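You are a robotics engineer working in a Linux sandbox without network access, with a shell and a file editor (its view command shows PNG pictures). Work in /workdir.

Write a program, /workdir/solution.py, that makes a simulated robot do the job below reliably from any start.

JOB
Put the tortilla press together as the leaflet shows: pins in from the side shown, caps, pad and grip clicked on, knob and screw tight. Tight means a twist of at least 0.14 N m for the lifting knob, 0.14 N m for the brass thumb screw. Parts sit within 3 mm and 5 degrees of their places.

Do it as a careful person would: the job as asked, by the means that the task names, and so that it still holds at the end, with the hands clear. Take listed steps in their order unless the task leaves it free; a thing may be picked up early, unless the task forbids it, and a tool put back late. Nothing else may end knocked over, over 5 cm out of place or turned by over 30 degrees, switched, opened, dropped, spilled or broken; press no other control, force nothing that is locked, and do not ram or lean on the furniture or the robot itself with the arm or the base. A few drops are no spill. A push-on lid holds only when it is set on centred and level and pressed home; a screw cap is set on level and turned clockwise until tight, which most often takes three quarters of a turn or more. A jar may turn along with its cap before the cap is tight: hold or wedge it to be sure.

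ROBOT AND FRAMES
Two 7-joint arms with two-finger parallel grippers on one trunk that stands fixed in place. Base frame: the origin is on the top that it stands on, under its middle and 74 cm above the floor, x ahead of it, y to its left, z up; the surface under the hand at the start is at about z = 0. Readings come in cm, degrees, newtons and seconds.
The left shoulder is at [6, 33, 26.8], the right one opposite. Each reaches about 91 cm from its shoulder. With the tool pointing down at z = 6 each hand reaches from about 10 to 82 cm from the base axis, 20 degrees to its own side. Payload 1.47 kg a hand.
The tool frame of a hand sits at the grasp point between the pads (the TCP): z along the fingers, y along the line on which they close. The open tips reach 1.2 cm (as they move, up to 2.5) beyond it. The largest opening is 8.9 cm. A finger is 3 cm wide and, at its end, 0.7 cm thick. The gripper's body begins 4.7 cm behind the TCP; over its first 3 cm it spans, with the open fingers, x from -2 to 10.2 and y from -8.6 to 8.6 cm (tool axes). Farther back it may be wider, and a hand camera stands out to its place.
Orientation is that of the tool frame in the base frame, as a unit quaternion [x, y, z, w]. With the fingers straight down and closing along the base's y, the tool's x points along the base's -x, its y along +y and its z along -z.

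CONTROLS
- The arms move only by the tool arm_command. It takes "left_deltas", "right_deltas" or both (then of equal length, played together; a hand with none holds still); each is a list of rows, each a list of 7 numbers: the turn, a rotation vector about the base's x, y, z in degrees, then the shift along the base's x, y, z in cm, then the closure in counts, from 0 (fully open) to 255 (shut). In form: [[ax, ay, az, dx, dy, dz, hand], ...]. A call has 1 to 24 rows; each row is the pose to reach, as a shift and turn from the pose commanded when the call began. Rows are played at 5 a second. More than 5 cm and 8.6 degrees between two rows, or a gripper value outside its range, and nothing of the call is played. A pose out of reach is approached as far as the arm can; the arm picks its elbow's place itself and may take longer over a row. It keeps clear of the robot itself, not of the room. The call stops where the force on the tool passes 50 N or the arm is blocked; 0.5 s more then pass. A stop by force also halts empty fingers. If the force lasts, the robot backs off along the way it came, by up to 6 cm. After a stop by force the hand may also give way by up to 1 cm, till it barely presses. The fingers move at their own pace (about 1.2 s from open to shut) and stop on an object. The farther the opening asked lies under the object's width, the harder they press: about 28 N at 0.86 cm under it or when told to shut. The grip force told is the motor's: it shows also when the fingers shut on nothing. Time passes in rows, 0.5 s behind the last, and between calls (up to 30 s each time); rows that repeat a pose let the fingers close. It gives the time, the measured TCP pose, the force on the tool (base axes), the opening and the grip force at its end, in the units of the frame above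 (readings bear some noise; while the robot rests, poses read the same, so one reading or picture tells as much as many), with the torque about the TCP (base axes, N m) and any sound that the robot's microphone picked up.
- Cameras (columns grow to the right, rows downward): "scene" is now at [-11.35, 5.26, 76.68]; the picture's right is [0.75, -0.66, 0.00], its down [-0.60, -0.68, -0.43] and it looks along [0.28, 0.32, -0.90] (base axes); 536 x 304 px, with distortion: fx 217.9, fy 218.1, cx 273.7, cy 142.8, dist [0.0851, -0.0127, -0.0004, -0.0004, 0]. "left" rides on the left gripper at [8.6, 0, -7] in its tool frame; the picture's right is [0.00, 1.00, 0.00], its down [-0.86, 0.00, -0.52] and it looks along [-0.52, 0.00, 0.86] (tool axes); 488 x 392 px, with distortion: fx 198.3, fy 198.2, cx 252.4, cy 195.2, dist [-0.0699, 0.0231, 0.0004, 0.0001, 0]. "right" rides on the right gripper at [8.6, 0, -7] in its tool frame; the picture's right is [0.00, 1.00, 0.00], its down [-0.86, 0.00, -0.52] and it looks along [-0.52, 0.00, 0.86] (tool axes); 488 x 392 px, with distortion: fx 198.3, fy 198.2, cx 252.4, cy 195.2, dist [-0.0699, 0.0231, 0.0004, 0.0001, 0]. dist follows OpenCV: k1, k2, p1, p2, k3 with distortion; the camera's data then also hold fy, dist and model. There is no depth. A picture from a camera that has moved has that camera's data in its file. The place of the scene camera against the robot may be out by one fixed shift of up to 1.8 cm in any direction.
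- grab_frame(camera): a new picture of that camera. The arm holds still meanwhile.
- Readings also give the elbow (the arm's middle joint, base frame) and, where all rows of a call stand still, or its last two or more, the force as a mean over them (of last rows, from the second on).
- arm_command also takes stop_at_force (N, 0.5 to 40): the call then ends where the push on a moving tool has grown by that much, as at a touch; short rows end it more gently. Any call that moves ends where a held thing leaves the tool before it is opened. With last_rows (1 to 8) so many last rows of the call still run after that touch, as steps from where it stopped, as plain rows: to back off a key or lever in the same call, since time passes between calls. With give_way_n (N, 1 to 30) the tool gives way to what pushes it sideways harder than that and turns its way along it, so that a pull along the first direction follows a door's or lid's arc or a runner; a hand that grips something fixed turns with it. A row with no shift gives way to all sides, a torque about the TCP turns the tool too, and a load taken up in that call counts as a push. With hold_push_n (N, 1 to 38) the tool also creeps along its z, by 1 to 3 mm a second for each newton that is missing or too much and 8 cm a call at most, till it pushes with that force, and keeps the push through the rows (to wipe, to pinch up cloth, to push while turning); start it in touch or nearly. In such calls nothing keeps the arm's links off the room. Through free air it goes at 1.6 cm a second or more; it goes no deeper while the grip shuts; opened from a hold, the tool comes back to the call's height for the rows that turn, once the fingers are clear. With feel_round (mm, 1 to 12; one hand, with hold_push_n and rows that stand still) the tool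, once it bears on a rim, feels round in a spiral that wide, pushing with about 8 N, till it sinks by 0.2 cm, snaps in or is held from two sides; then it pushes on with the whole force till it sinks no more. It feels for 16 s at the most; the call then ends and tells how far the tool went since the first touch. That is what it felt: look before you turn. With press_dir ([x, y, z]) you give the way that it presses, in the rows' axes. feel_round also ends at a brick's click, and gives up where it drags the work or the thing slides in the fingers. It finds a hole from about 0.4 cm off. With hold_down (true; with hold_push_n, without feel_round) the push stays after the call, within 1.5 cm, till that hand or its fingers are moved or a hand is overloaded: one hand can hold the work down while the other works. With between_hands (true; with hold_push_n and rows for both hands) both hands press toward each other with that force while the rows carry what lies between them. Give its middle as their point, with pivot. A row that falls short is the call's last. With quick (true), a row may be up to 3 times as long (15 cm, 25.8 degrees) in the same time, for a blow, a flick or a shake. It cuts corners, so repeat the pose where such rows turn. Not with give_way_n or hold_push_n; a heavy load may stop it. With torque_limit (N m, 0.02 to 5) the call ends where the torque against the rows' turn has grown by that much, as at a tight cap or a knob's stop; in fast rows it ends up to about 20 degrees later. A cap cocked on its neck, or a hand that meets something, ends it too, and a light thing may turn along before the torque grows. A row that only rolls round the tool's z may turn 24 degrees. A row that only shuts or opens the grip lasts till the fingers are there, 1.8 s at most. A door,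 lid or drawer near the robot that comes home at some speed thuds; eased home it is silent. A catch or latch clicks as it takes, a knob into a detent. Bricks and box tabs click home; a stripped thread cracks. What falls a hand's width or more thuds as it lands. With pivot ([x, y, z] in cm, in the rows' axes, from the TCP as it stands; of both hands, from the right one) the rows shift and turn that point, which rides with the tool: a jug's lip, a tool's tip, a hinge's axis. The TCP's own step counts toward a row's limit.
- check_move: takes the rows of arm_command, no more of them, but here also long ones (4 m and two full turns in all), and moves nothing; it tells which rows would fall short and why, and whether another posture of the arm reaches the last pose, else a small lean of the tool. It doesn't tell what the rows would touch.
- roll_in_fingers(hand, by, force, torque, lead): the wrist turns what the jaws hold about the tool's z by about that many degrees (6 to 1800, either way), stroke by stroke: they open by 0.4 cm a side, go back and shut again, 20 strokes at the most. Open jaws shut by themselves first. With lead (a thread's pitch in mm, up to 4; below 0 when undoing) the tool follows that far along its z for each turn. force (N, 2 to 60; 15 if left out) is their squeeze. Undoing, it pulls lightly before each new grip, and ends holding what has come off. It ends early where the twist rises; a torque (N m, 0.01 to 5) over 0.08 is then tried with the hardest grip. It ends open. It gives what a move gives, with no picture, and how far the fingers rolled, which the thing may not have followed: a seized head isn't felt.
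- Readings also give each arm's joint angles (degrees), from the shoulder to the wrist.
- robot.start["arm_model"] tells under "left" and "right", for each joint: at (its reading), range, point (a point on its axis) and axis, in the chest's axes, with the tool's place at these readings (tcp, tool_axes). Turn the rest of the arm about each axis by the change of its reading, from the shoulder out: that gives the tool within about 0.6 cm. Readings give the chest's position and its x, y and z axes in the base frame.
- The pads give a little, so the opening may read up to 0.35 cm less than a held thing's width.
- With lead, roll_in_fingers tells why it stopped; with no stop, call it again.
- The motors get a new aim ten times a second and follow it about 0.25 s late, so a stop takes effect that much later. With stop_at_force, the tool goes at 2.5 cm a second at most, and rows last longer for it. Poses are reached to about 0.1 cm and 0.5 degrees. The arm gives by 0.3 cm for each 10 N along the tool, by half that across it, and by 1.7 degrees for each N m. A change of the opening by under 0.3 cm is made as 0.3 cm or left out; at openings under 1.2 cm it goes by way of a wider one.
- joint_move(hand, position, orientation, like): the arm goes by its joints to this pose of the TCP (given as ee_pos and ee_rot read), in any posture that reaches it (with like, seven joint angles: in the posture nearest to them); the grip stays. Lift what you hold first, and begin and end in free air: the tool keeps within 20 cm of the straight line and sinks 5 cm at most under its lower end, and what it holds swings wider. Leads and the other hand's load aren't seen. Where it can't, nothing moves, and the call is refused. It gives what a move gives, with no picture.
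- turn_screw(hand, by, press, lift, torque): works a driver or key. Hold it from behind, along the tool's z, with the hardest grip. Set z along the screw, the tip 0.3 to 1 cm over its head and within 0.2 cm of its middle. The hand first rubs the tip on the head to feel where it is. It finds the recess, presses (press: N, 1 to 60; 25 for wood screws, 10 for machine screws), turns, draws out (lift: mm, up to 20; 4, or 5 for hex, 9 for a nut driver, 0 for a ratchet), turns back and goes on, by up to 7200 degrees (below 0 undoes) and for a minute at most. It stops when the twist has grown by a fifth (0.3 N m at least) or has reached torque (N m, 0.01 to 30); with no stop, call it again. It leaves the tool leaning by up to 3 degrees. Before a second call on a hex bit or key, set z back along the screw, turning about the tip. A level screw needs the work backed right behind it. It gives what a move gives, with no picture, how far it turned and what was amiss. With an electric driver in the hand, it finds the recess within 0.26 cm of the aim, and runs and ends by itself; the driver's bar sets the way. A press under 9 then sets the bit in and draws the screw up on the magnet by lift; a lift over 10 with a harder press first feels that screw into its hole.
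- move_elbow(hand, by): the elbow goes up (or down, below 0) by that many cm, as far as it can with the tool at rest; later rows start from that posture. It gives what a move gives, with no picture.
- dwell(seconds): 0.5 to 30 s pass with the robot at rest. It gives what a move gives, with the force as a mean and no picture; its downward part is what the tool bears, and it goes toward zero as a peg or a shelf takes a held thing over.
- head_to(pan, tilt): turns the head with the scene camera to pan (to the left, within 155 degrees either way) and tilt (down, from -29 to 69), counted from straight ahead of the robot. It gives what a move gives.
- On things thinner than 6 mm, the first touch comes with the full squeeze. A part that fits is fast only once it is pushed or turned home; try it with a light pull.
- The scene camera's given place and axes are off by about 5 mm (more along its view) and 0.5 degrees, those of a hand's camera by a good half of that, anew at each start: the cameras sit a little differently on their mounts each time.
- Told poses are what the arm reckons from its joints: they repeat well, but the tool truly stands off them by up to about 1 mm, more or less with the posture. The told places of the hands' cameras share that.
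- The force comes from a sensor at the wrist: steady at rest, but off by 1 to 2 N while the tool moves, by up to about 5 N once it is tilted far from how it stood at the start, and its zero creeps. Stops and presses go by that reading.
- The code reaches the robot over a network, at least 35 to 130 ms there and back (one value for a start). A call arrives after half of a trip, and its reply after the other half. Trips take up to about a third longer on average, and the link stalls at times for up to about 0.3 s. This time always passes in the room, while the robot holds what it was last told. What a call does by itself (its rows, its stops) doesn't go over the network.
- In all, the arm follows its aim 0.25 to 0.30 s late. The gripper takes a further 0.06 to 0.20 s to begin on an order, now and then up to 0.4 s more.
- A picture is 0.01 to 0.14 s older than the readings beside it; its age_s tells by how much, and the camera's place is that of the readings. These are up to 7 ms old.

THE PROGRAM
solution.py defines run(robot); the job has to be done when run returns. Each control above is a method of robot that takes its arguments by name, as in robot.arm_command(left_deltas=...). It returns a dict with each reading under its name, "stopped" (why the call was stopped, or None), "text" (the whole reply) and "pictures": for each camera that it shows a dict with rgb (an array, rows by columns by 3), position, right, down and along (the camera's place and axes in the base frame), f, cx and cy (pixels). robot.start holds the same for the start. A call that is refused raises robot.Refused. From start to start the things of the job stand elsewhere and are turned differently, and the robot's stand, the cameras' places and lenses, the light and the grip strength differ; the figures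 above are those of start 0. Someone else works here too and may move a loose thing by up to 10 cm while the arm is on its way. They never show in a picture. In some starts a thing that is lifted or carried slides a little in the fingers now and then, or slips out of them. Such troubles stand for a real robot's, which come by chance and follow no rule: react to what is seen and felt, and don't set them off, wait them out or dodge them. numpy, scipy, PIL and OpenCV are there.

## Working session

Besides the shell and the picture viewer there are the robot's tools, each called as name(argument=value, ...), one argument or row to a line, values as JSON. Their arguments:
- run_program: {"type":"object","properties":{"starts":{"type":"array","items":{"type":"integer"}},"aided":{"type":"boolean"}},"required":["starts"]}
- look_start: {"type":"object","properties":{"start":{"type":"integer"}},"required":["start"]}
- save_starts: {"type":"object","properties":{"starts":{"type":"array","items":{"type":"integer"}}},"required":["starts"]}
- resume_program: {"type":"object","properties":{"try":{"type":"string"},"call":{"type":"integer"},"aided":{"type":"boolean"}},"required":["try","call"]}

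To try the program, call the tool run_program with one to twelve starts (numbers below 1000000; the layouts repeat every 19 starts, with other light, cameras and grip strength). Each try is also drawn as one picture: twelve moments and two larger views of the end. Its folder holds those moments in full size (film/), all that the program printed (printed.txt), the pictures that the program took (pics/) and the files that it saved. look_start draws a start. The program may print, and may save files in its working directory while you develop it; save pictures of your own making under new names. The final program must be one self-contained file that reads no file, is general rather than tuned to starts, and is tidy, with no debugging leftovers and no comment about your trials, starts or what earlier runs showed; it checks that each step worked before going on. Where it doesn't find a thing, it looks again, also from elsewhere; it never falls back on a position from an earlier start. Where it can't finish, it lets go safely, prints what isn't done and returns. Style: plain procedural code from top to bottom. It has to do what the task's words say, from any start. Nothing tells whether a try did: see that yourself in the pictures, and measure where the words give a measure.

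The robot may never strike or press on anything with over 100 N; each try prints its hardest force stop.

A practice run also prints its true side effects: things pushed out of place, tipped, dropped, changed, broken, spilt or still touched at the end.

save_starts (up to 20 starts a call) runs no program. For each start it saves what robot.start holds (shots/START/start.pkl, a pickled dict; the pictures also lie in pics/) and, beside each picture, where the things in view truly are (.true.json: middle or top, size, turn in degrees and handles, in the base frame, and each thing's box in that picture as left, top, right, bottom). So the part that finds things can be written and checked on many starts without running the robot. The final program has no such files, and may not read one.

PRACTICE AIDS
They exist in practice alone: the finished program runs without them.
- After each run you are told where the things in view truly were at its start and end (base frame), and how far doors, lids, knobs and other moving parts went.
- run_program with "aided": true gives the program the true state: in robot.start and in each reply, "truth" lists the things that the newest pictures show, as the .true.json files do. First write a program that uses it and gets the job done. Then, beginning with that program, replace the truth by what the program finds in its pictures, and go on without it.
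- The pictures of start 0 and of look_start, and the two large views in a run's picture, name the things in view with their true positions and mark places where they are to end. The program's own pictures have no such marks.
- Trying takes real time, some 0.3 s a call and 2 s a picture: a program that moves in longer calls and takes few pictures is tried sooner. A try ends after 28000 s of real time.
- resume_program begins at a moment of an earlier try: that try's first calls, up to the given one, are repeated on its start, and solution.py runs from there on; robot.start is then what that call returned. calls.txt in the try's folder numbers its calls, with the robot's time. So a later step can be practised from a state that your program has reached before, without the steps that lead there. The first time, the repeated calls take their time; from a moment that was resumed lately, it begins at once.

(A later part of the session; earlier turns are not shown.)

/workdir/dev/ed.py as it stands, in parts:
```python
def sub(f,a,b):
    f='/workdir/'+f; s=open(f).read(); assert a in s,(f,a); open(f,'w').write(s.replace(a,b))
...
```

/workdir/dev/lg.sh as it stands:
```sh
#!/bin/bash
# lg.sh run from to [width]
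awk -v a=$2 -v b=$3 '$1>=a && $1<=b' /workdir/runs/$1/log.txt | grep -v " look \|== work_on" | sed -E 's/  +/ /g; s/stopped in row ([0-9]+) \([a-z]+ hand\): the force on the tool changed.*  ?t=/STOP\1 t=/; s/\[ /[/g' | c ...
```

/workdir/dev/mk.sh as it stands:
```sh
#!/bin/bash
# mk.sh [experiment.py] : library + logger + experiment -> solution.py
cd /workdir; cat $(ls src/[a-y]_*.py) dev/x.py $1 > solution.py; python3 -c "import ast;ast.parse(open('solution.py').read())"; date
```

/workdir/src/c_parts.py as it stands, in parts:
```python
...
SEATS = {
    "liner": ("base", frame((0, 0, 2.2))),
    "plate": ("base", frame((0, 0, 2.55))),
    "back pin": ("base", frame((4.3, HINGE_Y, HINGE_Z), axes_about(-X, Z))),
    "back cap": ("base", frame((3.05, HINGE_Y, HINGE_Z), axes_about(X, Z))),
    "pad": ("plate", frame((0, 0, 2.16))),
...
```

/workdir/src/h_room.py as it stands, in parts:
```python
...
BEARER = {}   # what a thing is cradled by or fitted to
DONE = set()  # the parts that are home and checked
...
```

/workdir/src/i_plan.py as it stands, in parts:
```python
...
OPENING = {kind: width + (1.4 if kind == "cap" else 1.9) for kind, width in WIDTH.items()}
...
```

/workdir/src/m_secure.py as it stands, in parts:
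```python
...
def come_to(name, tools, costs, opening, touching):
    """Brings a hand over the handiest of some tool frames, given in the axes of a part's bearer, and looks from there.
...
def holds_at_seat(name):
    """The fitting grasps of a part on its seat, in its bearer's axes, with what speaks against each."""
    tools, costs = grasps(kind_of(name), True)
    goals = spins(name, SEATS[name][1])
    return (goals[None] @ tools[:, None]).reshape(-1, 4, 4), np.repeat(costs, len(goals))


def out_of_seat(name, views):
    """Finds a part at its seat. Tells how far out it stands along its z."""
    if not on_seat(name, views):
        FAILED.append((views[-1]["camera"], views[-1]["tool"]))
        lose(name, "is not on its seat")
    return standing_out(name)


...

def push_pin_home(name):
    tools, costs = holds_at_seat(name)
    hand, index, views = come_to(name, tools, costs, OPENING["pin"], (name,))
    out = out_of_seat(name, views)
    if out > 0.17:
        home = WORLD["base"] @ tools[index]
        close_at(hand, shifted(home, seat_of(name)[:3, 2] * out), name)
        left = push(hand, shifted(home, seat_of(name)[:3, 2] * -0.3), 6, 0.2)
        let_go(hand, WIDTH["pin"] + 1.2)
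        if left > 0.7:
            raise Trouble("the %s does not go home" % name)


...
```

```bash
cd /workdir; cat src/a_head.py src/j_motion.py
```

```text
"""Assembles the tortilla press in the order of its leaflet. Lengths are in cm, angles in degrees."""
import itertools

import cv2
import numpy as np
from scipy.spatial.transform import Rotation

X, Y, Z = np.eye(3)
inverse = np.linalg.inv


# ---------------------------------------------------------------- geometry

def unit(v):
    v = np.asarray(v, float)
    return v / (np.linalg.norm(v, axis=-1, keepdims=True) + 1e-12)


def turn(axis, degrees):
    return Rotation.from_rotvec(unit(axis) * np.radians(degrees)).as_matrix()


def frame(position=(0, 0, 0), axes=np.eye(3)):
    T = np.eye(4)
    T[:3, :3], T[:3, 3] = axes, position
    return T


def flat(x, y, yaw, z=0.0):
    return frame((x, y, z), turn(Z, yaw))


def shifted(T, vector):
    return frame(vector) @ T


def at(T, points):
    return np.asarray(points, float) @ T[:3, :3].T + T[:3, 3]


def nudge(step):
    """The frame of a small shift (cm) and turn (radians)."""
    return frame(step[:3], Rotation.from_rotvec(step[3:]).as_matrix())


def heading(v):
    return float(np.degrees(np.arctan2(v[1], v[0])))


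def wrap(degrees):
    return (degrees + 180.0) % 360.0 - 180.0


def angle(a, b):
    return float(np.degrees(np.arccos(np.clip(unit(a) @ unit(b), -1, 1))))


def rotation_between(A, B):
    return np.degrees(Rotation.from_matrix(B[:3, :3] @ A[:3, :3].T).as_rotvec())


def axes_about(z, x=None):
    """Axes with the given z, and x as near to the given one as it can be."""
    z = unit(z)
    x = np.eye(3)[np.argmin(abs(z))] if x is None else np.asarray(x, float)
    x = unit(x - z * (x @ z))
    return np.column_stack([x, np.cross(z, x), z])


# ---------------------------------------------------------------- moving the arms

NOW = {}    # the robot, its latest readings, and how many snaps it has heard
CLOSURE = {"left": 0, "right": 0}
LOAD = {}   # the part that is held: name, hand, the way planned, and its frame in the tool's axes as taken and as last seen
LOST = {}   # the things to be looked for, each with its last frame
INSPECTED = set()   # the loose parts that have been seen from close by
PARK = {"left": pointing_down((26, 77, 38), 70), "right": pointing_down((46, -35, 38), 0)}


class Trouble(Exception):
    """A step did not go as it should."""


def tool(hand):
    return frame(NOW[hand + "_ee_pos"], Rotation.from_quat(NOW[hand + "_ee_rot"]).as_matrix())


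def gap(hand):
    return NOW[hand + "_finger_gap"]


def joints_of(hand):
    return np.array(NOW[hand + "_joint angles"], float)


def load_frame():
    return tool(LOAD["hand"]) @ LOAD["frame"]


def forget(name):
    """Notes that a thing has to be looked for again."""
    if LOAD.get("name") == name:
        LOST[name] = load_frame()
        LOAD.clear()
    else:
        LOST[name] = WORLD[name]
    INSPECTED.discard(name)
    if name not in ("base", "board"):
        WORLD.pop(name, None)
        BEARER.pop(name, None)


def lose(name, why):
    forget(name)
    raise Trouble("the %s %s" % (name, why))


def call(control, **arguments):
    """Runs one of the robot's controls and notes its readings. Tells why it stopped or was refused, if it was."""
    try:
        NOW.update(getattr(NOW["robot"], control)(**arguments))
    except NOW["robot"].Refused as refusal:
        return str(refusal)
    NOW["snaps"] += any(line.startswith("heard") and "snap" in line for line in NOW["text"].splitlines())
    if LOAD and gap(LOAD["hand"]) < WIDTH[kind_of(LOAD["name"])] / 2:
        lose(LOAD["name"], "has slipped out of the fingers")
    return NOW["stopped"]


def play(hand, frames, **options):
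    """Moves the tool through some frames, five a second."""
    here = tool(hand)
    for first in range(0, len(frames), 20):
        batch = frames[first:first + 20]
        rows = [[*map(float, rotation_between(here, T)), *map(float, T[:3, 3] - here[:3, 3]), CLOSURE[hand]] for T in batch]
        stopped, here = call("arm_command", **{hand + "_deltas": rows}, **options), batch[-1]
        if stopped:
            return stopped
    return None


def move(hand, goal, step=3.0, **options):
    """Moves the tool in a straight line."""
    here = tool(hand)
    shift, turning = goal[:3, 3] - here[:3, 3], rotation_between(here, goal)
    count = max(1, int(np.ceil(max(np.linalg.norm(shift) / step, np.linalg.norm(turning) / 7))))
    frames = [frame(here[:3, 3] + shift * k / count, turn(turning, np.linalg.norm(turning) * k / count) @ here[:3, :3]) for k in range(1, count + 1)]
    return play(hand, frames + frames[-1:], **options)


def apart(A, B):
    """How far two frames differ, with six degrees counted as a centimetre."""
    return float(max(np.linalg.norm(A[:3, 3] - B[:3, 3]), np.linalg.norm(rotation_between(A, B)) / 6))


def hand_points(hand):
    """Points all over a hand and what it holds, in the tool's axes."""
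    held = [at(LOAD["frame"], joined(shape_of(LOAD["name"]))["points"][::3])] if LOAD else []
    return np.vstack([finger_points(gap(hand)), body_points(gap(hand)), *held])


def lifted(hand, T, vector):
    """A tool frame moved upwards, and aside in the plane of the pads if the robot's pedestals are in its way up."""
    across, shifts = unit(np.cross(T[:3, 1], Z)), np.arange(-4, 4.1, 0.5)
    tools = np.array([shifted(T, vector * [1, 1, 0] + across * shift + Z * rise) for shift in shifts for rise in (1.5, 4, 7)])
    room = room_from_robot(hand, spread(tools, hand_points(hand))).reshape(len(shifts), -1).min(axis=1)
    return shifted(T, vector + across * shifts[(np.minimum(room, 0.7) - 0.3 * abs(shifts)).argmax()])


def backed(hand, T, distance):
    """A tool frame drawn back upwards, in the plane of the pads."""
    up = unit(Z - T[:3, 1] * T[2, 1])
    return lifted(hand, T, unit(2 * up - T[:3, 2]) * distance)


def give_up(hand, goal):
    FAILED.append((hand, goal))
    raise Trouble("the %s hand did not get to %s" % (hand, np.round(goal[:3, 3])))


def settle(hand, goal):
    """Goes to a frame nearby and trims what is left over."""
    for _ in range(3):
        if apart(tool(hand), goal) < 0.08 or move(hand, goal, 1.5):
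            break
    if apart(tool(hand), goal) > 0.4:
        give_up(hand, goal)


def push(hand, goal, limit, step=0.3):
    """Moves straight towards a frame till something pushes back. Tells how far short of it the tool ends."""
    left = np.inf
    for _ in range(4):
        stopped = move(hand, goal, step, stop_at_force=limit)
        before, left = left, np.linalg.norm(goal[:3, 3] - tool(hand)[:3, 3])
        if not stopped or left < 0.15 or before - left < 0.12:
            break
    if not stopped and left > 0.6:
        FAILED.append((hand, goal))
    return left


def set_gap(hand, opening):
    closure = round(float(np.clip(255 * (1 - opening / OPEN_GAP), 0, 255)))
    if closure != CLOSURE[hand] or abs(gap(hand) - opening) > 0.3:
        CLOSURE[hand] = closure
        play(hand, [tool(hand)])


def swing(hand, goal):
    """Moves an arm by its joints, into the posture with the elbow up."""
    return call("joint_move", hand=hand, position=goal[:3, 3].tolist(), like=postures(hand, goal[None])[0][0].tolist(),
                orientation=Rotation.from_matrix(goal[:3, :3]).as_quat().tolist())


def route(hand, goal):
    """Closely spaced frames along a low, clear way from above the tool to above a goal."""
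    here, share = tool(hand), np.linspace(0, 1, 121)
    path = chain(hand, joints_of(hand) + np.outer(share, postures(hand, raised(goal, HOVER)[None])[0][0] - joints_of(hand)))[0]
    path[0], path[-1] = here, goal
    ends = path[[0, -1], :3, 3] - SHOULDER[hand] * [1, 1, 0]
    bearing, radius, level = (np.interp(share, (0, 1), values) for values in
                              (np.arctan2(ends[:, 1], ends[:, 0]), np.linalg.norm(ends[:, :2], axis=1), ends[:, 2]))
    points, (_, _, padded, strange) = hand_points(hand), obstacles()
    top, ways = np.maximum(np.maximum(padded + 1.3, 6.3), strange * (6.3 if LOAD else 12.5)), []
    for bulge in (0, -3, 3, -7, 7, -12, 12):
        out = np.clip(radius + bulge * np.sin(np.pi * share), min(21 if hand == "left" else 38, radius.min()), max(66, radius.max()))
        path[:, :3, 3] = SHOULDER[hand] * [1, 1, 0] + np.c_[out * np.cos(bearing), out * np.sin(bearing), 0 * out]
        cloud = spread(path, points)
        need, along = -headroom(cloud, top), np.r_[0, np.linalg.norm(np.diff(cloud, axis=0), axis=-1).max(axis=1).cumsum()]
        path[:, 2, 3] = np.maximum((need - 0.6 * abs(along - along[:, None])).max(axis=1), level)
        squeeze = ramp(room_from_robot(hand, spread(path, points)), 2.5, -2).sum()
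        ways.append((path[:, 2, 3].max() + path[:, 2, 3].mean() + 0.15 * abs(bulge) + squeeze, path.copy()))
    return min(ways, key=lambda way: way[0])[1]


def glide(hand, goal):
    """Lifts the tool, takes it across, and lowers it to a goal in free air."""
    if not LOAD and abs(joints_of(hand)[2] - postures(hand, raised(tool(hand), 18)[None])[0][0, 2]) > 25:
        move(hand, raised(tool(hand), 18))
        swing(hand, tool(hand))
    path = route(hand, goal)
    rows = [path[0]]
    for T, ahead in zip(path, path[1:]):
        if np.linalg.norm(ahead[:3, 3] - rows[-1][:3, 3]) > 4 or np.linalg.norm(rotation_between(rows[-1], ahead)) > 7.8:
            rows.append(T)
    stopped = apart(tool(hand), path[0]) > 0.3 and move(hand, path[0])
    stopped = stopped or play(hand, rows[1:] + [path[-1]] * 2)
    if apart(tool(hand), path[-1]) > 1 and not (stopped and "force" in stopped):
        stopped = move(hand, raised(tool(hand), 17)) or swing(hand, raised(path[-1], 17))
    if stopped or apart(tool(hand), goal) > 0.3 and move(hand, goal) or apart(tool(hand), goal) > 1:
        give_up(hand, goal)


def travel(hand, goal):
    """Takes a hand to a goal, with the other one parked out of its way."""
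    if hand not in BUSY:
        glide(OTHER[hand], PARK[OTHER[hand]])
        BUSY[0] = hand
    glide(hand, goal)


def look(hand):
    picture = NOW["robot"].grab_frame(camera=hand)["pictures"][hand]
    loads = [(shape_of(LOAD["name"]), load_frame())] if LOAD else []
    return make_view(picture, hand, tool(hand), gap(hand), robot_shapes({arm: joints_of(arm) for arm in HANDS}, hand), loads)
```

```bash
cd /workdir; dev/lg.sh 041_start58 128 250 170 | grep -v "^ *[0-9]* *[0-9.]* *look\|mount" | cut -c1-170 | head -120
```

```text
 128 227.8 refit board True share 0.88 col 0.60 [29.59 3.35 0. ] x-93.5 z[0. 0. 1.] ERR [-0.01 0.05 -0. ] yaw -0.5
 128 227.8 loose back cap mark 1.84 [22.72 -4.28 1.6 ] x87.6 z[-0.06 -1. 0. ] ERR [-0.03 0.03 -0. ] tilt 90/90
 130 229.2 loose back cap mark 2.05 [22.74 -4.3 1.6 ] x-104.3 z[-0.06 -1. -0. ] ERR [-0.02 0.01 -0. ] tilt 90/90
 131 231.2 push left 0.07 lim 6 at [22.59 -7.06 3.76]
 132 232.7 closed on back cap gap 1.56 at [22.59 -7.06 3.76] x86.5 z[-0. -0. -1.]
 133 234.1 push left 0.06 lim 10 at [22.57 -7.05 5.2 ]
 133 234.1 deliver back cap
 135 238.1 travelled right [42.06 18.77 9.28] x86.4 z[0. 0. -1.] q[72. 41. -23. 84. 17. 58. -41.]
 136 238.1 load share 0.83 n5 moved [-0.09 -0.01 -0. ] turned [0. 0. -0.] ERR [-0.03 -0.14 -0.17] tilt 90/90 TAKEN ERR [-0.02 -0.06 -0.17] tilt 90/90 s0 0.83
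 136 238.1 refit base True share 0.76 col 0.90 [32.93 26.68 0. ] x-93.0 z[0. 0. 1.] ERR [-0.07 -0.12 0.24] yaw -0.0
 137 240.9 push left 0.08 lim 6 at [42.18 18.7 5.75]
 138 240.9 refit base True share 0.74 col 0.90 [32.95 26.68 0. ] x-93.0 z[0. 0. 1.] ERR [-0.05 -0.12 0.24] yaw 0.0
 139 244.6 push left 0.03 lim 6 at [42.23 20.38 5.74]
 141 247.3 let go
 145 254.1 . joint l [26.05, 76.99, 38.0] F [-0.4 -0.4 0.4] gap 3.39 t=255.9
 146 260.4 travelled left [42.41 24.83 10.32] x-3.1 z[0. 0.05 -1. ] q[-23. -8. 37. 146. 2. 40. 9.]
 148 262.0 refit base True share 0.82 col 0.48 [32.97 26.79 0. ] x-93.5 z[0. 0. 1.] ERR [-0.03 -0.01 0.24] yaw -0.5
 148 262.0 refit back cap True share 0.97 col 0.88 [42.38 23.21 3.56] x86.6 z[-0.06 -1. 0. ] ERR [-0.07 0.02 0.06] tilt 90/90
 148 262.0 out_of_seat back cap -0.03
 148 262.0 refit back pin True share 0.87 col 0.68 [42.27 22.11 3.6 ] x85.8 z[0.07 1. -0.01] ERR [0.01 -0.06 0.05] tilt 91/90
 148 262.0 out_of_seat back pin 0.17
 150 266.2 push left 0.09 lim 6 at [42.47 24.96 5.43]
 151 266.2 . arm_c l [42.59, 25.04, 5.21] F [-1.9 1.6 8.4] gap 8.91 t=268.2
 152 268.2 . arm_c l [42.63, 25.21, 5.07] F [-4. 5.6 17.7] gap 8.97 t=270.3
 153 270.3 . arm_c l [42.68, 25.36, 4.93] F [-7.2 9.4 27.6] gap 9.03 t=272.3
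 154 272.3 . arm_c l [42.74, 25.15, 5.58] F [-6.1 4.7 25.9] gap 7.65 t=279.1
 155 279.1 . arm_c l [42.74, 25.15, 5.58] F [-6.1 4.8 26. ] gap 7.65 t=281.2
 156 281.2 . arm_c l [42.74, 25.15, 5.6] F [-4.8 4.8 23.2] gap 7.65 t=283.3
 157 283.3 . arm_c l [42.74, 25.15, 5.62] F [-2.5 4.6 18. ] gap 7.65 t=285.3
 158 285.3 . arm_c l [42.74, 25.16, 5.63] F [-1.6 4.6 15.8] gap 7.65 t=287.4
 159 287.4 . arm_c l [42.75, 25.15, 5.65] F [-0.4 4.9 13.4] gap 7.65 t=289.4
 160 289.4 . arm_c l [42.75, 25.18, 5.72] F [4.1 5.6 3.3] gap 7.59 t=291.5
 162 294.4 PRINT back cap: the back cap has not clicked
 164 296.1 . joint l [42.42, 24.99, 17.98] F [0. -0.2 0.4] gap 8.37 t=297.6
 165 300.9 travelled left [42.82 31. 10.19] x-93.7 z[-0. 0. -1.] q[18. -7. -15. 148. -3. 39. -88.]
 167 302.5 refit base True share 0.86 col 0.84 [33.07 26.75 0. ] x-93.5 z[0. 0. 1.] ERR [0.07 -0.05 0.24] yaw 0.5
 167 302.5 refit back pin True share 0.95 col 0.62 [42.38 22.04 3.59] x-92.8 z[0.07 1. 0. ] ERR [-0.02 -0.22 0.1 ] tilt 90/90
 167 302.5 out_of_seat back pin 0.13
 171 315.4 travelled right [42.62 24.92 10.33] x-3.6 z[0.01 0.05 -1. ] q[57. 49. 1. 66. 1. 62. 61.]
 173 317.0 refit base True share 0.83 col 0.44 [32.93 26.78 0. ] x-93.2 z[0. 0. 1.] ERR [-0.07 -0.02 0.24] yaw 0.8
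 173 317.0 refit back cap True share 0.84 col 0.82 [42.36 23.26 3.57] x86.7 z[-0.06 -1. 0.01] ERR [-0.09 -0.03 0.08] tilt 90/90
 173 317.0 out_of_seat back cap -0.06
 173 317.0 refit back pin True share 0.76 col 0.70 [42.29 22.21 3.6 ] x86.8 z[0.06 1. -0.01] ERR [-0.12 -0.05 0.07] tilt 90/90
 173 317.0 out_of_seat back pin 0.26
 175 321.4 push left 0.03 lim 6 at [42.43 24.93 5.39]
 176 321.4 . arm_c r [42.48, 25.3, 5.01] F [0.5 1.5 6.7] gap 9.0 t=323.4
 177 323.4 . arm_c r [42.53, 25.74, 4.75] F [-1.5 3.2 16.3] gap 8.97 t=325.5
 178 325.5 . arm_c r [42.56, 25.8, 4.69] F [-7.8 -7.5 30.2] gap 8.97 t=327.5
 179 327.5 . arm_c r [42.58, 25.81, 4.7] F [-6.6 -6. 28.9] gap 8.97 t=334.4
 180 334.4 . arm_c r [42.58, 25.81, 4.71] F [-6.1 -4.8 27.2] gap 8.91 t=336.4
 181 336.4 . arm_c r [42.55, 25.7, 4.87] F [-6.1 -5.6 24.9] gap 8.67 t=338.5
 182 338.5 . arm_c r [42.65, 25.47, 5.27] F [-6.1 -8.8 22.2] gap 7.92 t=340.5
 183 340.5 . arm_c r [42.63, 25.41, 5.37] F [-4.8 -6.8 18.5] gap 7.83 t=342.6
 184 342.6 . arm_c r [42.6, 25.28, 5.49] F [-4. -7.4 15.5] gap 7.65 t=344.6
 185 344.6 . arm_c r [42.59, 25.26, 5.63] F [2.8 4.3 1.2] gap 7.59 t=346.7
 187 349.6 PRINT back cap: the back cap has not clicked
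 191 357.4 . joint l [25.94, 76.98, 38.04] F [-0.3 -0.1 0.1] gap 3.48 t=359.1
 193 365.5 travelled left [42.8 31.03 10.67] x-93.4 z[-0. -0. -1.] q[-10. -8. 13. 147. 3. 40. -92.]
 194 365.5 refit base True share 0.84 col 0.86 [33.09 26.8 0. ] x-93.2 z[0. 0. 1.] ERR [-0.01 0. 0.24] yaw -0.2
 194 365.5 refit back pin True share 0.90 col 0.62 [42.41 22.1 3.6 ] x-92.6 z[0.06 1. 0. ] ERR [-0.01 -0.16 0.1 ] tilt 90/90
 194 365.5 out_of_seat back pin 0.13
 195 369.4 travelled left [42.6 24.9 10.4] x176.4 z[0. 0.05 -1. ] q[2. -6. 12. 146. -2. 40. -168.]
 197 371.0 refit base True share 0.81 col 0.88 [33.17 26.74 0. ] x-93.3 z[0. 0. 1.] ERR [0.07 -0.06 0.24] yaw -0.3
 197 371.0 refit back cap True share 0.77 col 0.88 [42.64 23.23 3.53] x82.9 z[-0.04 -1. 0. ] ERR [0.21 -0.06 0.03] tilt 90/90
 197 371.0 out_of_seat back cap -0.06
 197 371.0 refit back pin True share 0.98 col 0.73 [42.67 22.14 3.59] x-92.5 z[0.04 1. 0. ] ERR [0.17 -0.11 0.1 ] tilt 90/90
 197 371.0 out_of_seat back pin 0.22
 201 377.4 push left 0.05 lim 6 at [42.83 24.95 5.36]
 202 377.4 . arm_c l [42.88, 25.0, 5.25] F [-2.4 0.9 7.5] gap 8.91 t=379.4
 203 379.4 . arm_c l [42.93, 25.13, 5.1] F [-6. 5.5 18.4] gap 8.97 t=381.4
 204 381.4 . arm_c l [42.99, 25.33, 4.94] F [-9.2 8.9 27.8] gap 9.03 t=383.5
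 205 383.5 . arm_c l [43.09, 25.16, 5.59] F [-8. 4.6 26.2] gap 7.71 t=390.3
 206 390.3 . arm_c l [43.08, 25.17, 5.61] F [-5.5 4.6 21.3] gap 7.71 t=392.4
 207 392.4 . arm_c l [43.08, 25.17, 5.63] F [-4.4 4.7 18.9] gap 7.68 t=394.4
 208 394.4 . arm_c l [43.07, 25.17, 5.64] F [-4.1 5. 18.8] gap 7.68 t=396.5
 209 396.5 . arm_c l [43.07, 25.18, 5.66] F [-1.9 5.3 14.5] gap 7.65 t=398.5
 210 398.5 . arm_c l [43.06, 25.18, 5.68] F [0.4 5.2 9.5] gap 7.65 t=400.6
 211 400.6 . arm_c l [43.04, 25.21, 5.74] F [4. 5.6 2.5] gap 7.65 t=402.6
 213 405.9 PRINT back cap: the back cap has not clicked
 214 409.3 travelled left [42.96 31.01 10.19] x-91.9 z[0. 0. -1.] q[-6. -7. 9. 148. 2. 39. -90.]
 216 410.9 refit base True share 0.85 col 0.83 [33.11 26.75 0. ] x-93.1 z[0. 0. 1.] ERR [0.01 -0.05 0.24] yaw -0.1
 216 410.9 refit back pin True share 0.89 col 0.70 [42.45 22.26 3.6 ] x86.4 z[0.07 1. -0.01] ERR [0.05 0. 0.08] tilt 90/90
 216 410.9 out_of_seat back pin 0.32
 218 414.8 push left 0.10 lim 6 at [42.94 31.43 5.2 ]
 220 417.3 closed on back pin gap 1.53 at [43.01 31.34 5.2 ] x-93.2 z[-0. -0. -1.]
 221 417.3 . arm_c l [42.97, 30.91, 5.23] F [-0.4 4.6 0.2] gap 1.53 t=418.9
 221 418.9 push left 0.19 lim 6 at [42.97 30.91 5.23]
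 223 422.0 let go
 228 436.8 travelled right [42.58 24.88 10.4 ] x176.4 z[0. 0.05 -1. ] q[59. 49. -3. 66. 4. 63. -121.]
 230 438.6 refit base True share 0.82 col 0.88 [33.08 26.74 0. ] x-93.1 z[0. 0. 1.] ERR [-0.02 -0.06 0.24] yaw -0.1
 230 438.6 refit back cap True share 0.84 col 0.93 [42.48 22.9 3.55] x-90.3 z[-0.06 -1. -0. ] ERR [0.03 0.02 0.05] tilt 90/90
 230 438.6 out_of_seat back cap 0.29
 230 438.6 refit back pin True share 0.82 col 0.63 [42.49 21.74 3.62] x87.6 z[0.05 1. -0.01] ERR [0.03 -0.12 0.09] tilt 90/90
 230 438.6 out_of_seat back pin -0.20
 232 442.8 push left 0.05 lim 6 at [42.66 24.89 5.34]
 233 442.8 . arm_c r [42.71, 25.26, 5.03] F [0. 1.6 6.4] gap 8.97 t=444.8
 234 444.8 . arm_c r [42.8, 25.53, 4.84] F [-3. -3.1 18.2] gap 9.0 t=446.9
 235 446.9 . arm_c r [42.8, 25.58, 4.78] F [-6.5 -7.8 27.4] gap 9.0 t=448.9
 236 448.9 . arm_c r [42.82, 25.73, 4.84] F [-5.3 -5.7 27.6] gap 8.79 ['heard: snap'] t=455.8
 237 455.8 . arm_c r [42.79, 25.55, 5.09] F [-6.6 -9.4 27.4] gap 8.43 t=457.8
 238 457.8 . arm_c r [42.84, 25.39, 5.33] F [-5.9 -9.3 22.4] gap 7.92 t=459.8
 239 459.8 . arm_c r [42.86, 25.38, 5.38] F [-5.3 -8.2 19.3] gap 7.89 t=461.9
 240 461.9 . arm_c r [42.84, 25.2, 5.52] F [-2.9 -7.4 15.9] gap 7.65 t=463.9
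 241 463.9 . arm_c r [42.84, 25.2, 5.54] F [-1.9 -4.9 13.7] gap 7.65 t=466.0
 242 466.0 . arm_c r [42.8, 25.28, 5.63] F [3.9 5.6 2. ] gap 7.65 t=468.0
 244 471.7 make_room 3.0
 244 471.7 roomier 0 from [33.14 26.8 0. ] x-93.4 z[0. 0. 1.] cramp 1.1
 244 471.7 roomier 0 from [33.14 26.8 0. ] x-93.4 z[0. 0. 1.] cramp 1.1
 244 471.7 way_to_shove base None
 245 475.9 travelled right [47.39 18.93 12.23] x59.9 z[0.09 0.15 -0.98] q[70. 39. -24. 85. 22. 50. -21.]
 247 478.5 travelled right [47.31 19.01 12.11] x0.2 z[0.17 0. -0.98] q[82. 47. -40. 80. 24. 57. 41.]
 250 479.8 . joint r [47.32, 19.05, 18.01] F [0.3 0.8 0.2] gap 8.49 t=481.6
```

```bash
cd /workdir; cat dev/t_caps.py; python3 dev/t_caps.py 041; cat src/l_steps.py
```

```text
import glob,re,sys
for r in sorted(sum([glob.glob('/workdir/runs/%s_*'%a) for a in sys.argv[1:]],[])):
    L=open(r+'/log.txt').read().split('\n'); name=None
    for i,l in enumerate(L):
        if '== work_on' in l: name=l.split('work_on ')[1]
        if name and 'cap' in name and 'push left' in l and 'gap 8.9' in L[i+1] and ' . arm' in L[i+1]:
            s='';j=i+1
            while ' . arm' in L[j]:
                F=[float(x) for x in re.search(r'F \[([^\]]*)\]',L[j]).group(1).split()]; g=float(re.search(r'gap ([\d.]+)',L[j]).group(1))
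                if j>i+2: s+=' | N%4.1f S%4.1f g%.2f%s'%(F[2],(F[0]**2+F[1]**2)**.5,g,'*' if 'snap' in L[j] else ' ')
                j+=1
            print(r[-11:].replace('start',''),name[0],L[i+1].split()[4],s,'' if '*' in s else 'FAIL')
041_50 b l  | N27.1 S13.2 g9.04  | N27.3 S 7.3 g7.87* | N22.4 S 5.6 g7.76  | N22.5 S 5.6 g7.76  | N19.5 S 4.3 g7.76  | N16.2 S 3.3 g7.76  | N13.1 S 9.0 g7.65  | N 0.9 S10.3 g7.65  
041_50 f l  | N28.5 S12.1 g8.99  | N27.9 S 8.6 g7.84* | N25.5 S 7.6 g7.84  | N21.2 S 5.3 g7.84  | N19.0 S 4.5 g7.84  | N16.6 S 3.7 g7.81  | N12.2 S 5.7 g7.65  | N 2.7 S 7.0 g7.65  
041_51 b l  | N30.5 S14.1 g9.04  | N28.4 S 9.1 g7.84* | N25.5 S 8.1 g7.84  | N25.2 S 7.9 g7.84  | N20.6 S 6.0 g7.84  | N18.1 S 5.1 g7.84  | N15.3 S 4.6 g7.80  | N 0.5 S 6.8 g7.59  
041_51 f r  | N27.7 S 7.8 g8.99  | N27.0 S 6.6 g8.92* | N27.0 S 9.1 g8.67  | N21.6 S12.0 g8.00  | N19.5 S10.1 g7.91  | N16.3 S 9.8 g7.64  | N13.0 S 7.0 g7.64  | N 3.1 S 2.6 g7.59  
041_52 b l  | N26.9 S 9.7 g9.01  | N26.9 S 9.6 g8.97  | N25.7 S 8.9 g8.87  | N25.8 S 8.3 g8.21  | N20.2 S 4.5 g7.81* | N14.5 S 1.9 g7.68  | N12.1 S 1.1 g7.71  | N 2.7 S 5.2 g7.64  
041_52 f l  | N27.8 S 1.5 g9.01  | N25.8 S 1.8 g8.97  | N25.6 S 1.8 g8.97  | N22.4 S 3.7 g8.76  | N21.7 S 9.3 g8.32  | N16.9 S 8.0 g8.00* | N14.6 S12.0 g7.75  | N 2.8 S 8.3 g7.60  
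041_53 b l  | N28.9 S12.6 g9.04  | N27.8 S 9.6 g7.92* | N25.3 S 8.7 g7.85  | N22.5 S 7.6 g7.85  | N20.0 S 6.8 g7.80  | N15.0 S 5.6 g7.80  | N12.7 S 5.5 g7.80  | N 1.8 S 7.7 g7.63  
041_53 f l  | N29.1 S 7.5 g9.04  | N26.6 S10.3 g7.92* | N26.3 S11.2 g7.92  | N23.1 S12.2 g7.92  | N17.8 S10.8 g7.88  | N14.5 S11.8 g7.88  | N11.2 S13.0 g7.88  | N 2.6 S13.1 g7.63  
041_54 b l  | N27.6 S11.8 g9.03  | N27.4 S 9.0 g7.81  | N26.2 S 8.3 g7.81  | N22.2 S 7.4 g7.73* | N19.5 S 8.0 g7.73  | N16.9 S 7.4 g7.73  | N12.0 S 6.6 g7.70  | N 2.4 S 8.2 g7.62  
041_54 f r  | N29.4 S 9.2 g8.99  | N26.3 S 5.6 g8.95* | N25.0 S 3.9 g8.92  | N24.5 S 9.2 g8.44  | N19.3 S 8.7 g8.03  | N16.2 S 6.6 g7.96  | N13.6 S 6.1 g7.70  | N 1.8 S 4.8 g7.58  
041_55 b l  | N27.1 S10.0 g9.00  | N28.3 S 9.4 g8.08  | N25.7 S 7.9 g8.00* | N22.0 S 7.4 g7.80  | N18.2 S 4.1 g7.68  | N18.1 S 4.2 g7.68  | N13.2 S 2.0 g7.64  | N 2.8 S 4.7 g7.60  
041_55 f l  | N27.1 S 1.7 g9.00  | N28.0 S 1.3 g8.84  | N26.3 S 4.8 g8.44* | N23.7 S 9.9 g8.00  | N17.7 S 8.3 g7.96  | N17.1 S 7.0 g7.68  | N13.7 S 7.4 g7.68  | N 1.6 S 8.3 g7.60  
041_56 b l  | N28.1 S12.3 g9.04  | N27.2 S 9.3 g7.72* | N23.5 S 7.6 g7.72  | N21.2 S 7.0 g7.72  | N18.9 S 6.2 g7.72  | N16.0 S 5.6 g7.72  | N13.7 S 6.4 g7.69  | N 2.6 S 7.1 g7.66  
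041_56 f r  | N27.5 S 9.7 g9.01  | N27.0 S 8.5 g8.98  | N26.3 S 8.9 g8.75* | N23.9 S14.6 g7.99  | N19.2 S 9.2 g7.99  | N17.4 S 9.8 g7.66  | N13.9 S 7.2 g7.66  | N 2.1 S 3.7 g7.59  
041_57 b l  | N27.6 S11.9 g9.04  | N26.3 S 8.8 g7.78* | N23.9 S 7.7 g7.78  | N21.8 S 6.6 g7.78  | N19.5 S 5.4 g7.78  | N14.7 S 3.5 g7.70  | N13.3 S 4.0 g7.63  | N 3.0 S 4.7 g7.63  
041_57 f l  | N29.2 S 8.3 g9.04  | N26.5 S 3.8 g7.92* | N23.0 S 5.1 g7.92  | N22.8 S 5.4 g7.92  | N19.6 S 6.6 g7.88  | N16.8 S 8.1 g7.88  | N13.8 S11.2 g7.63  | N 1.6 S12.7 g7.60  
041_58 b l  | N27.6 S11.8 g9.03  | N25.9 S 7.7 g7.65  | N26.0 S 7.8 g7.65  | N23.2 S 6.8 g7.65  | N18.0 S 5.2 g7.65  | N15.8 S 4.9 g7.65  | N13.4 S 4.9 g7.65  | N 3.3 S 6.9 g7.59  FAIL
041_58 b l  | N27.8 S12.8 g9.03  | N26.2 S 9.2 g7.71  | N21.3 S 7.2 g7.71  | N18.9 S 6.4 g7.68  | N18.8 S 6.5 g7.68  | N14.5 S 5.6 g7.65  | N 9.5 S 5.2 g7.65  | N 2.5 S 6.9 g7.65  FAIL
041_58 b r  | N27.4 S10.2 g9.00  | N27.6 S 7.8 g8.79* | N27.4 S11.5 g8.43  | N22.4 S11.0 g7.92  | N19.3 S 9.8 g7.89  | N15.9 S 7.9 g7.65  | N13.7 S 5.3 g7.65  | N 2.0 S 6.8 g7.65  
041_58 f r  | N27.5 S 7.3 g9.00  | N27.8 S 5.8 g8.91* | N27.8 S11.2 g8.40  | N22.7 S11.1 g8.04  | N19.1 S 8.4 g8.04  | N17.0 S10.5 g7.65  | N13.3 S 7.8 g7.65  | N 0.6 S 5.0 g7.59  
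041_59 b l  | N26.7 S 5.7 g8.99  | N25.9 S 2.5 g8.03* | N25.7 S 2.4 g8.03  | N23.6 S 2.2 g7.81  | N18.6 S 2.6 g7.81  | N18.5 S 2.3 g7.81  | N12.7 S 4.8 g7.81  | N 2.4 S 9.9 g7.58  
041_59 f l  | N27.3 S11.5 g8.99  | N26.4 S 8.3 g7.84* | N24.3 S 8.1 g7.77  | N21.5 S 6.6 g7.70  | N19.2 S 5.3 g7.70  | N14.4 S 3.1 g7.62  | N11.9 S 2.2 g7.62  | N 2.2 S 5.3 g7.58  
041_60 b l  | N27.7 S10.7 g9.05  | N26.9 S 9.4 g8.03* | N23.2 S 6.9 g7.85  | N20.8 S 5.7 g7.85  | N18.3 S 4.7 g7.85  | N16.0 S 3.9 g7.85  | N14.1 S 5.8 g7.64  | N 2.0 S 7.7 g7.59  
041_60 f l  | N27.7 S 9.1 g9.00  | N25.7 S 7.4 g7.93* | N25.7 S 7.8 g7.93  | N22.0 S 8.5 g7.93  | N18.5 S10.0 g7.88  | N15.0 S11.2 g7.88  | N14.9 S11.1 g7.88  | N 4.4 S11.0 g7.59  
041_61 b l  | N27.6 S12.9 g9.01  | N26.9 S 8.8 g7.85* | N23.9 S 7.9 g7.85  | N20.7 S 7.5 g7.85  | N17.8 S 7.6 g7.81  | N14.8 S 7.7 g7.81  | N11.7 S 8.3 g7.81  | N 1.1 S 8.7 g7.60  
041_61 f l  | N27.1 S 9.6 g9.04  | N27.8 S 6.4 g7.81* | N25.4 S 5.7 g7.81  | N20.6 S 3.9 g7.81  | N18.2 S 3.4 g7.81  | N15.6 S 3.1 g7.81  | N12.4 S 6.1 g7.64  | N 2.1 S 9.9 g7.64  
# ---------------------------------------------------------------- taking and placing

# How far from its seat a part has entered, the force that ends its way in, and the sideways offsets to try if it misses.
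ACROSS = [(0, 0), (0.2, 0), (-0.2, 0), (0, 0.2), (0, -0.2)]
ALONG_HINGE = [(x, 0) for x in (0, 0.12, -0.12, 0.25, -0.25, 0.4, -0.4)]
ENTRY = {"liner": (0.0, 3, [(0, 0)]), "plate": (1.3, 3, ALONG_HINGE), "lever": (1.3, 3, ALONG_HINGE),
         "pin": (6.3, 6, [(0, 0), (0.35, 0), (-0.35, 0), (0.7, 0), (0, 0.3), (0, -0.3)]), "cap": (0.1, 6, [(0, 0)]),
         "grip": (5.9, 10, [(0, 0), (0.3, 0), (-0.3, 0), (0, 0.25), (0, -0.25)]),
         "pad": (0.2, 4, ACROSS), "knob": (0.55, 4, ACROSS), "screw": (0.85, 4, [(0, 0)])}


def let_go(hand, opening):
    """Opens the fingers and draws them back."""
    if LOAD:
        WORLD[LOAD["name"]] = load_frame()
        LOAD.clear()
    set_gap(hand, opening)
    move(hand, backed(hand, tool(hand), 3.0), 1.0)


def close_at(hand, goal, name):
    """Lowers the open fingers round a part and shuts them on it."""
    kind = kind_of(name)
    settle(hand, backed(hand, goal, 2.5))
    if push(hand, goal, 6, 0.5) <= 0.27:
        settle(hand, goal)
        set_gap(hand, 0)
    if abs(gap(hand) - WIDTH[kind]) > 0.38:
        why = "did not close on" if CLOSURE[hand] == 255 else "met something on their way to"
        FAILED.append((hand, goal))
        let_go(hand, OPENING[kind])
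        if name not in BEARER:
            forget(name)
        raise Trouble("the fingers %s the %s" % (why, name))


def grasp(name, way):
    """Goes to a loose part, looks where it is now, and shuts the fingers on it. Gives its frame in the tool's axes."""
    hand, start, views = way["hand"], way["start"], []
    travel(hand, lifted(hand, start @ way["grasp"], 8 * Z))
    set_gap(hand, OPENING[kind_of(name)])
    for _ in range(2):
        if views:
            move(hand, backed(hand, start @ way["grasp"], 2.5))
        views.append(look(hand))
        check_loose(name, views)
        T = WORLD[name]
        start = T if kind_of(name) in HANDLES else frame(T[:3, 3], axes_about(T[:3, 2], start[:3, 0]))
        if apart(start, way["start"]) > 1.5:
            raise Trouble("the %s lies otherwise than it seemed" % name)
    close_at(hand, start @ way["grasp"], name)
    held = inverse(tool(hand)) @ start
    centred = inverse(way["grasp"])
    held[:3, :3] = Rotation.align_vectors([Y], [held[:3, :3] @ centred[1, :3]])[0].as_matrix() @ held[:3, :3]
    held[1, 3] -= at(held, way["grasp"][:3, 3])[1]
    return held


def shove(name, places, costs):
    """Shoves a thing over the table to one of some places with the shut fingers. Tells whether there was a way to."""
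    way = way_to_shove(name, places, costs)
    if way:
        hand, start, heavy = way["hand"], way["start"], name == "base"
        travel(hand, lifted(hand, start, 8 * Z))
        set_gap(hand, 0)
        if push(hand, lifted(hand, start, 1.5 * Z), 3, 0.25) > 0.7 or push(hand, shifted(start, -0.4 * Z), 3, 0.25) > 0.7:
            move(hand, backed(hand, tool(hand), 4.0), 1.0)
            give_up(hand, start)
        rise = Z * (tool(hand)[2, 3] + 0.12 - start[2, 3])
        move(hand, shifted(start, rise))
        if push(hand, shifted(way["end"], rise), 32 if heavy else 9) > 2.5:
            FAILED.append((hand, start))
        shift = tool(hand)[:3, 3] - start[:3, 3] - rise
        move(hand, shifted(tool(hand), -0.8 * unit(shift)))
        move(hand, backed(hand, tool(hand), 4.0), 1.0)
        put(name, shifted(WORLD[name], shift - 0.8 * unit(shift)))
        forget(name)
    return bool(way)


def make_room(gain=1.5):
    """Slides the base to where the hands have more room, if there is such a place: by its lugs while it is light."""
    places, costs = roomier_places((0, -8, 8, -16, 16), gain)
    way = best_way("base", WORLD["base"], places, False, costs)
    if ("plate" in BEARER or not way) and shove("base", *roomier_places((0,), gain)) or not way:
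        return
    hand, held = way["hand"], grasp("base", way)
    goal = way["goal"] @ inverse(held)
    move(hand, shifted(tool(hand), 0.25 * Z))
    push(hand, shifted(goal, Z * (tool(hand)[2, 3] - goal[2, 3])), 28, 0.5)
    move(hand, shifted(tool(hand), -0.2 * Z))
    set_gap(hand, OPENING["base"])
    put("base", tool(hand) @ held)
    move(hand, shifted(tool(hand), 6 * Z))
    forget("base")


def fetch(name):
    """Takes a part in a way that gets it to its seat, or at least nearer to that."""
    if not seat_is_open(name):
        make_room(0.0)
        raise Trouble("there is no room to fit the %s" % name)
    way = way_to_seat(name, WORLD[name])
    if not way or way["cost"] > 8:
        way = cheapest([way, way_by_table(name, WORLD[name])])
    if (not way or way["cost"] > 21) and name not in BEARER and shove(name, *handier_places(name)):
        return
    if not way:
        lose(name, "can't be taken")
    hand, held = way["hand"], grasp(name, way)
    del WORLD[name]
    LOAD.update(name=name, hand=hand, way=way, taken=held, frame=held, misses=0, lay=tool(hand) @ held, cradled=BEARER.pop(name, None))
    if push(hand, lifted(hand, tool(hand), 1.5 * Z), 10, 0.5) > 0.5:
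        move(hand, LOAD["lay"] @ inverse(held), 0.5)
        let_go(hand, OPENING[kind_of(name)])
        raise Trouble("the %s is stuck" % name)


def set_down():
    """Puts the held part on the table: where that was planned, else at the handiest free spot, else where it lay."""
    name, hand, way, grasped = LOAD["name"], LOAD["hand"], LOAD["way"], inverse(LOAD["taken"])
    goal = way["goal"]
    if way["fitting"] or LOAD["misses"]:
        choices = [(LOAD["lay"][None], np.array([50.0 if LOAD["cradled"] else 0.0]))]
        choices += [releases(name, point, (rest_of(name, way["start"]),), (0.0, 0.5)) for point in free_spots(name, 6)]
        goals, costs = map(np.concatenate, zip(*choices))
        costs += placing_strain(name, hand, goals, grasped[None], False)[0] + 0.03 * np.linalg.norm(goals[:, :3, 3] - tool(hand)[:3, 3], axis=1)
        goal = goals[costs.argmin()]
    travel(hand, lifted(hand, goal @ grasped, 4.5 * Z))
    push(hand, goal @ grasped, 4, 0.3)
    let_go(hand, OPENING[kind_of(name)])
    forget(name)


def line_up(name):
    """Carries the held part to the start of its way in. Gives its frame on the seat."""
    hand, lead_in, views = LOAD["hand"], frame(Z * LEAD_IN[kind_of(name)]), []
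    goals = spins(name, seat_of(name))
    costs = placing_strain(name, hand, goals, inverse(LOAD["frame"])[None], True)[0]
    if not np.isfinite(costs.min()):
        LOAD["misses"] = np.inf
        raise Trouble("the %s can't be fitted as it is held" % name)
    spin = inverse(seat_of(name)) @ goals[costs.argmin()]
    planned = start = goals[costs.argmin()] @ lead_in @ inverse(LOAD["frame"])
    if name in ("plate", "lever"):
        travel(hand, hinge_viewpoint(hand, planned, 1 if name == "plate" else -1))
        views.append(look(hand))
    travel(hand, shifted(planned, 3.5 * Z))
    for lowered in (False, True):
        if lowered and push(hand, start, 6, 0.5) > 0.5:
            move(hand, shifted(start, 3.5 * Z))
            raise Trouble("something is in the way of the %s" % name)
        views.append(look(hand))
        if not lowered:
            check_load(views)
        check_bearer(name, views)
        start = seat_of(name) @ spin @ lead_in @ inverse(LOAD["frame"])
        if apart(start, planned) > 1.2:
            raise Trouble("the %s or its seat has shifted" % name)
    return seat_of(name) @ spin


def deliver(name):
    """Brings the held part onto its seat and lets go of it."""
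    kind, hand = kind_of(name), LOAD["hand"]
    goal, (entry, limit, offsets) = line_up(name), ENTRY[kind]

    def pose(back, offset=(0, 0)):
        level = axes_about(goal[:3, 2], Z if abs(goal[2, 2]) < 0.9 else goal[:3, 0])
        return shifted(goal, level @ [*offset, back]) @ inverse(LOAD["frame"])

    for offset in offsets:
        settle(hand, pose(LEAD_IN[kind], offset))
        if push(hand, pose(entry, offset), limit, 0.15) < (0.3 if len(offsets) > 1 else 0.7):
            break
        move(hand, pose(LEAD_IN[kind], offset), 0.5)
    else:
        if name == "grip" and LOAD["misses"] and not LOAD["cradled"]:
            LOAD.update({key: LOAD[key] @ END_FOR_END for key in ("taken", "frame", "lay")}, misses=np.inf)
        raise Trouble("the %s does not go in" % name)
    if kind in ("plate", "lever", "pin", "grip"):
        home = pose(0.35 if kind == "grip" else -0.1, offset if kind in HANDLES else (0, 0))
        if push(hand, home, limit + (kind != "pin") * 2, 0.2 if kind in HANDLES else 0.4) > {"pin": 4.5, "lever": 0.6}.get(kind, 0.7):
            move(hand, pose(LEAD_IN[kind]), 0.5)
            DONE.discard({"back pin": "plate", "front pin": "lever"}.get(name))
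            raise Trouble("the %s stops short of its seat" % name)
    if kind in THREADED:
        move(hand, shifted(load_frame() @ FIRST_TURN @ inverse(LOAD["frame"]), -0.08 * Z))
    let_go(hand, WIDTH[kind] + 1.2)
    WORLD[name], BEARER[name] = WORLD[name] if kind in THREADED else seat_of(name), SEATS[name][0]
```

```bash
cd /workdir; cat dev/emb.py; python3 - <<'E'
exec(open('/workdir/dev/ed.py').read())
sub('src/m_secure.py','''def push_pin_home(name):
    tools, costs = holds_at_seat(name)
    hand, index, views = come_to(name, tools, costs, OPENING["pin"], (name,))
    out = out_of_seat(name, views)
    if out > 0.17:
''','''def push_pin_home(name):
    """Pushes a pin in if it stands out, or if its cap sits on it without having clicked."""
    tools, costs = holds_at_seat(name)
    hand, index, views = come_to(name, tools, costs, OPENING["pin"], (name,))
    out, cap = out_of_seat(name, views), name.replace("pin", "cap")
    if out > 0.17 or BEARER.get(cap) == SEATS[cap][0] and cap not in DONE:
''')
E
grep -n "SEATS = " -A16 src/c_parts.py; cat dev/ed.py
```

```text
"""emb.py run call experiment.py : builds solution.py that restores the logged state at that call (a view's call or a work_on call) and runs exp(robot)"""
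import sys,base64,zlib,subprocess
exec(open('/workdir/dev/rl.py').read())
R=Run(sys.argv[1]); call=int(sys.argv[2])
cands=[(c,0,v['state']) for c,v in R.views.items() if c<=call]+[(c,1,st) for c,n,st in R.states if c<=call]
c,_,st=sorted(cands,key=lambda x:x[:2])[-1]
st=copy.deepcopy(st); st['MOUNT']=R.mount
st['NOW']={k:v for k,v in st['NOW'].items() if k in ('snaps','surveys','troubles','roomy for','seen closely')}
room={k:(v.astype(np.float16) if v.dtype.kind=='f' else v) for k,v in R.room.items()}
blob=base64.b64encode(zlib.compress(pickle.dumps((st,room),2))).decode()
open('/tmp/exp.py','w').write('''
import base64,zlib
_BLOB=%r
def _run(robot):
    st,room=pickle.loads(zlib.decompress(base64.b64decode(_BLOB)))
    for k,v in st.items():
        g=globals()[k]
        if isinstance(g,list): g[:]=v
        else: g.update(v)
    ROOM.update({k:(v.astype(np.float32) if v.dtype.kind=='f' else v) for k,v in room.items()})
    NOW.update(robot.start,robot=robot)
    if 'left_ee_pos' not in NOW or 'right_ee_pos' not in NOW: call('dwell',seconds=0.5)
    _N[0]=%d
    exp(robot)
'''%(blob,call)+open(sys.argv[3]).read())
print('state of call',c); subprocess.call(['/workdir/dev/mk.sh','/tmp/exp.py'])
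89:SEATS = {
90-    "liner": ("base", frame((0, 0, 2.2))),
91-    "plate": ("base", frame((0, 0, 2.55))),
92-    "back pin": ("base", frame((4.3, HINGE_Y, HINGE_Z), axes_about(-X, Z))),
93-    "back cap": ("base", frame((3.05, HINGE_Y, HINGE_Z), axes_about(X, Z))),
94-    "pad": ("plate", frame((0, 0, 2.16))),
95-    "knob": ("plate", frame((-5, -2.2, 1.12))),
96-    "screw": ("plate", frame((5, -2.2, 0.85))),
97-    "lever": ("base", frame((0, -HINGE_Y, HINGE_Z))),
98-    "front pin": ("base", frame((4.3, -HINGE_Y, HINGE_Z), axes_about(-X, Z))),
99-    "front cap": ("base", frame((3.05, -HINGE_Y, HINGE_Z), axes_about(X, Z))),
100-    "grip": ("lever", frame((0, 12.45, 3.25), axes_about(Y, Z))),
101-}
102-# The cradles of the parts board.
103-CRADLES = {
104-    "lever": frame((-7.55, -10.5, 2.0)),
105-    "grip": frame((-0.85, 1.8, 1.9), axes_about(Y, Z)),
def sub(f,a,b):
    f='/workdir/'+f; s=open(f).read(); assert a in s,(f,a); open(f,'w').write(s.replace(a,b))
def between(f,a,b,new):
    f='/workdir/'+f; s=open(f).read(); i=s.index(a); j=s.index(b,i) if b else len(s); open(f,'w').write(s[:i]+new+s[j:])
```

```bash
cd /workdir; dev/mk.sh; rm -rf old/src_044; cp -r src old/src_044
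```

```text
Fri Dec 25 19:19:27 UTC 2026
```

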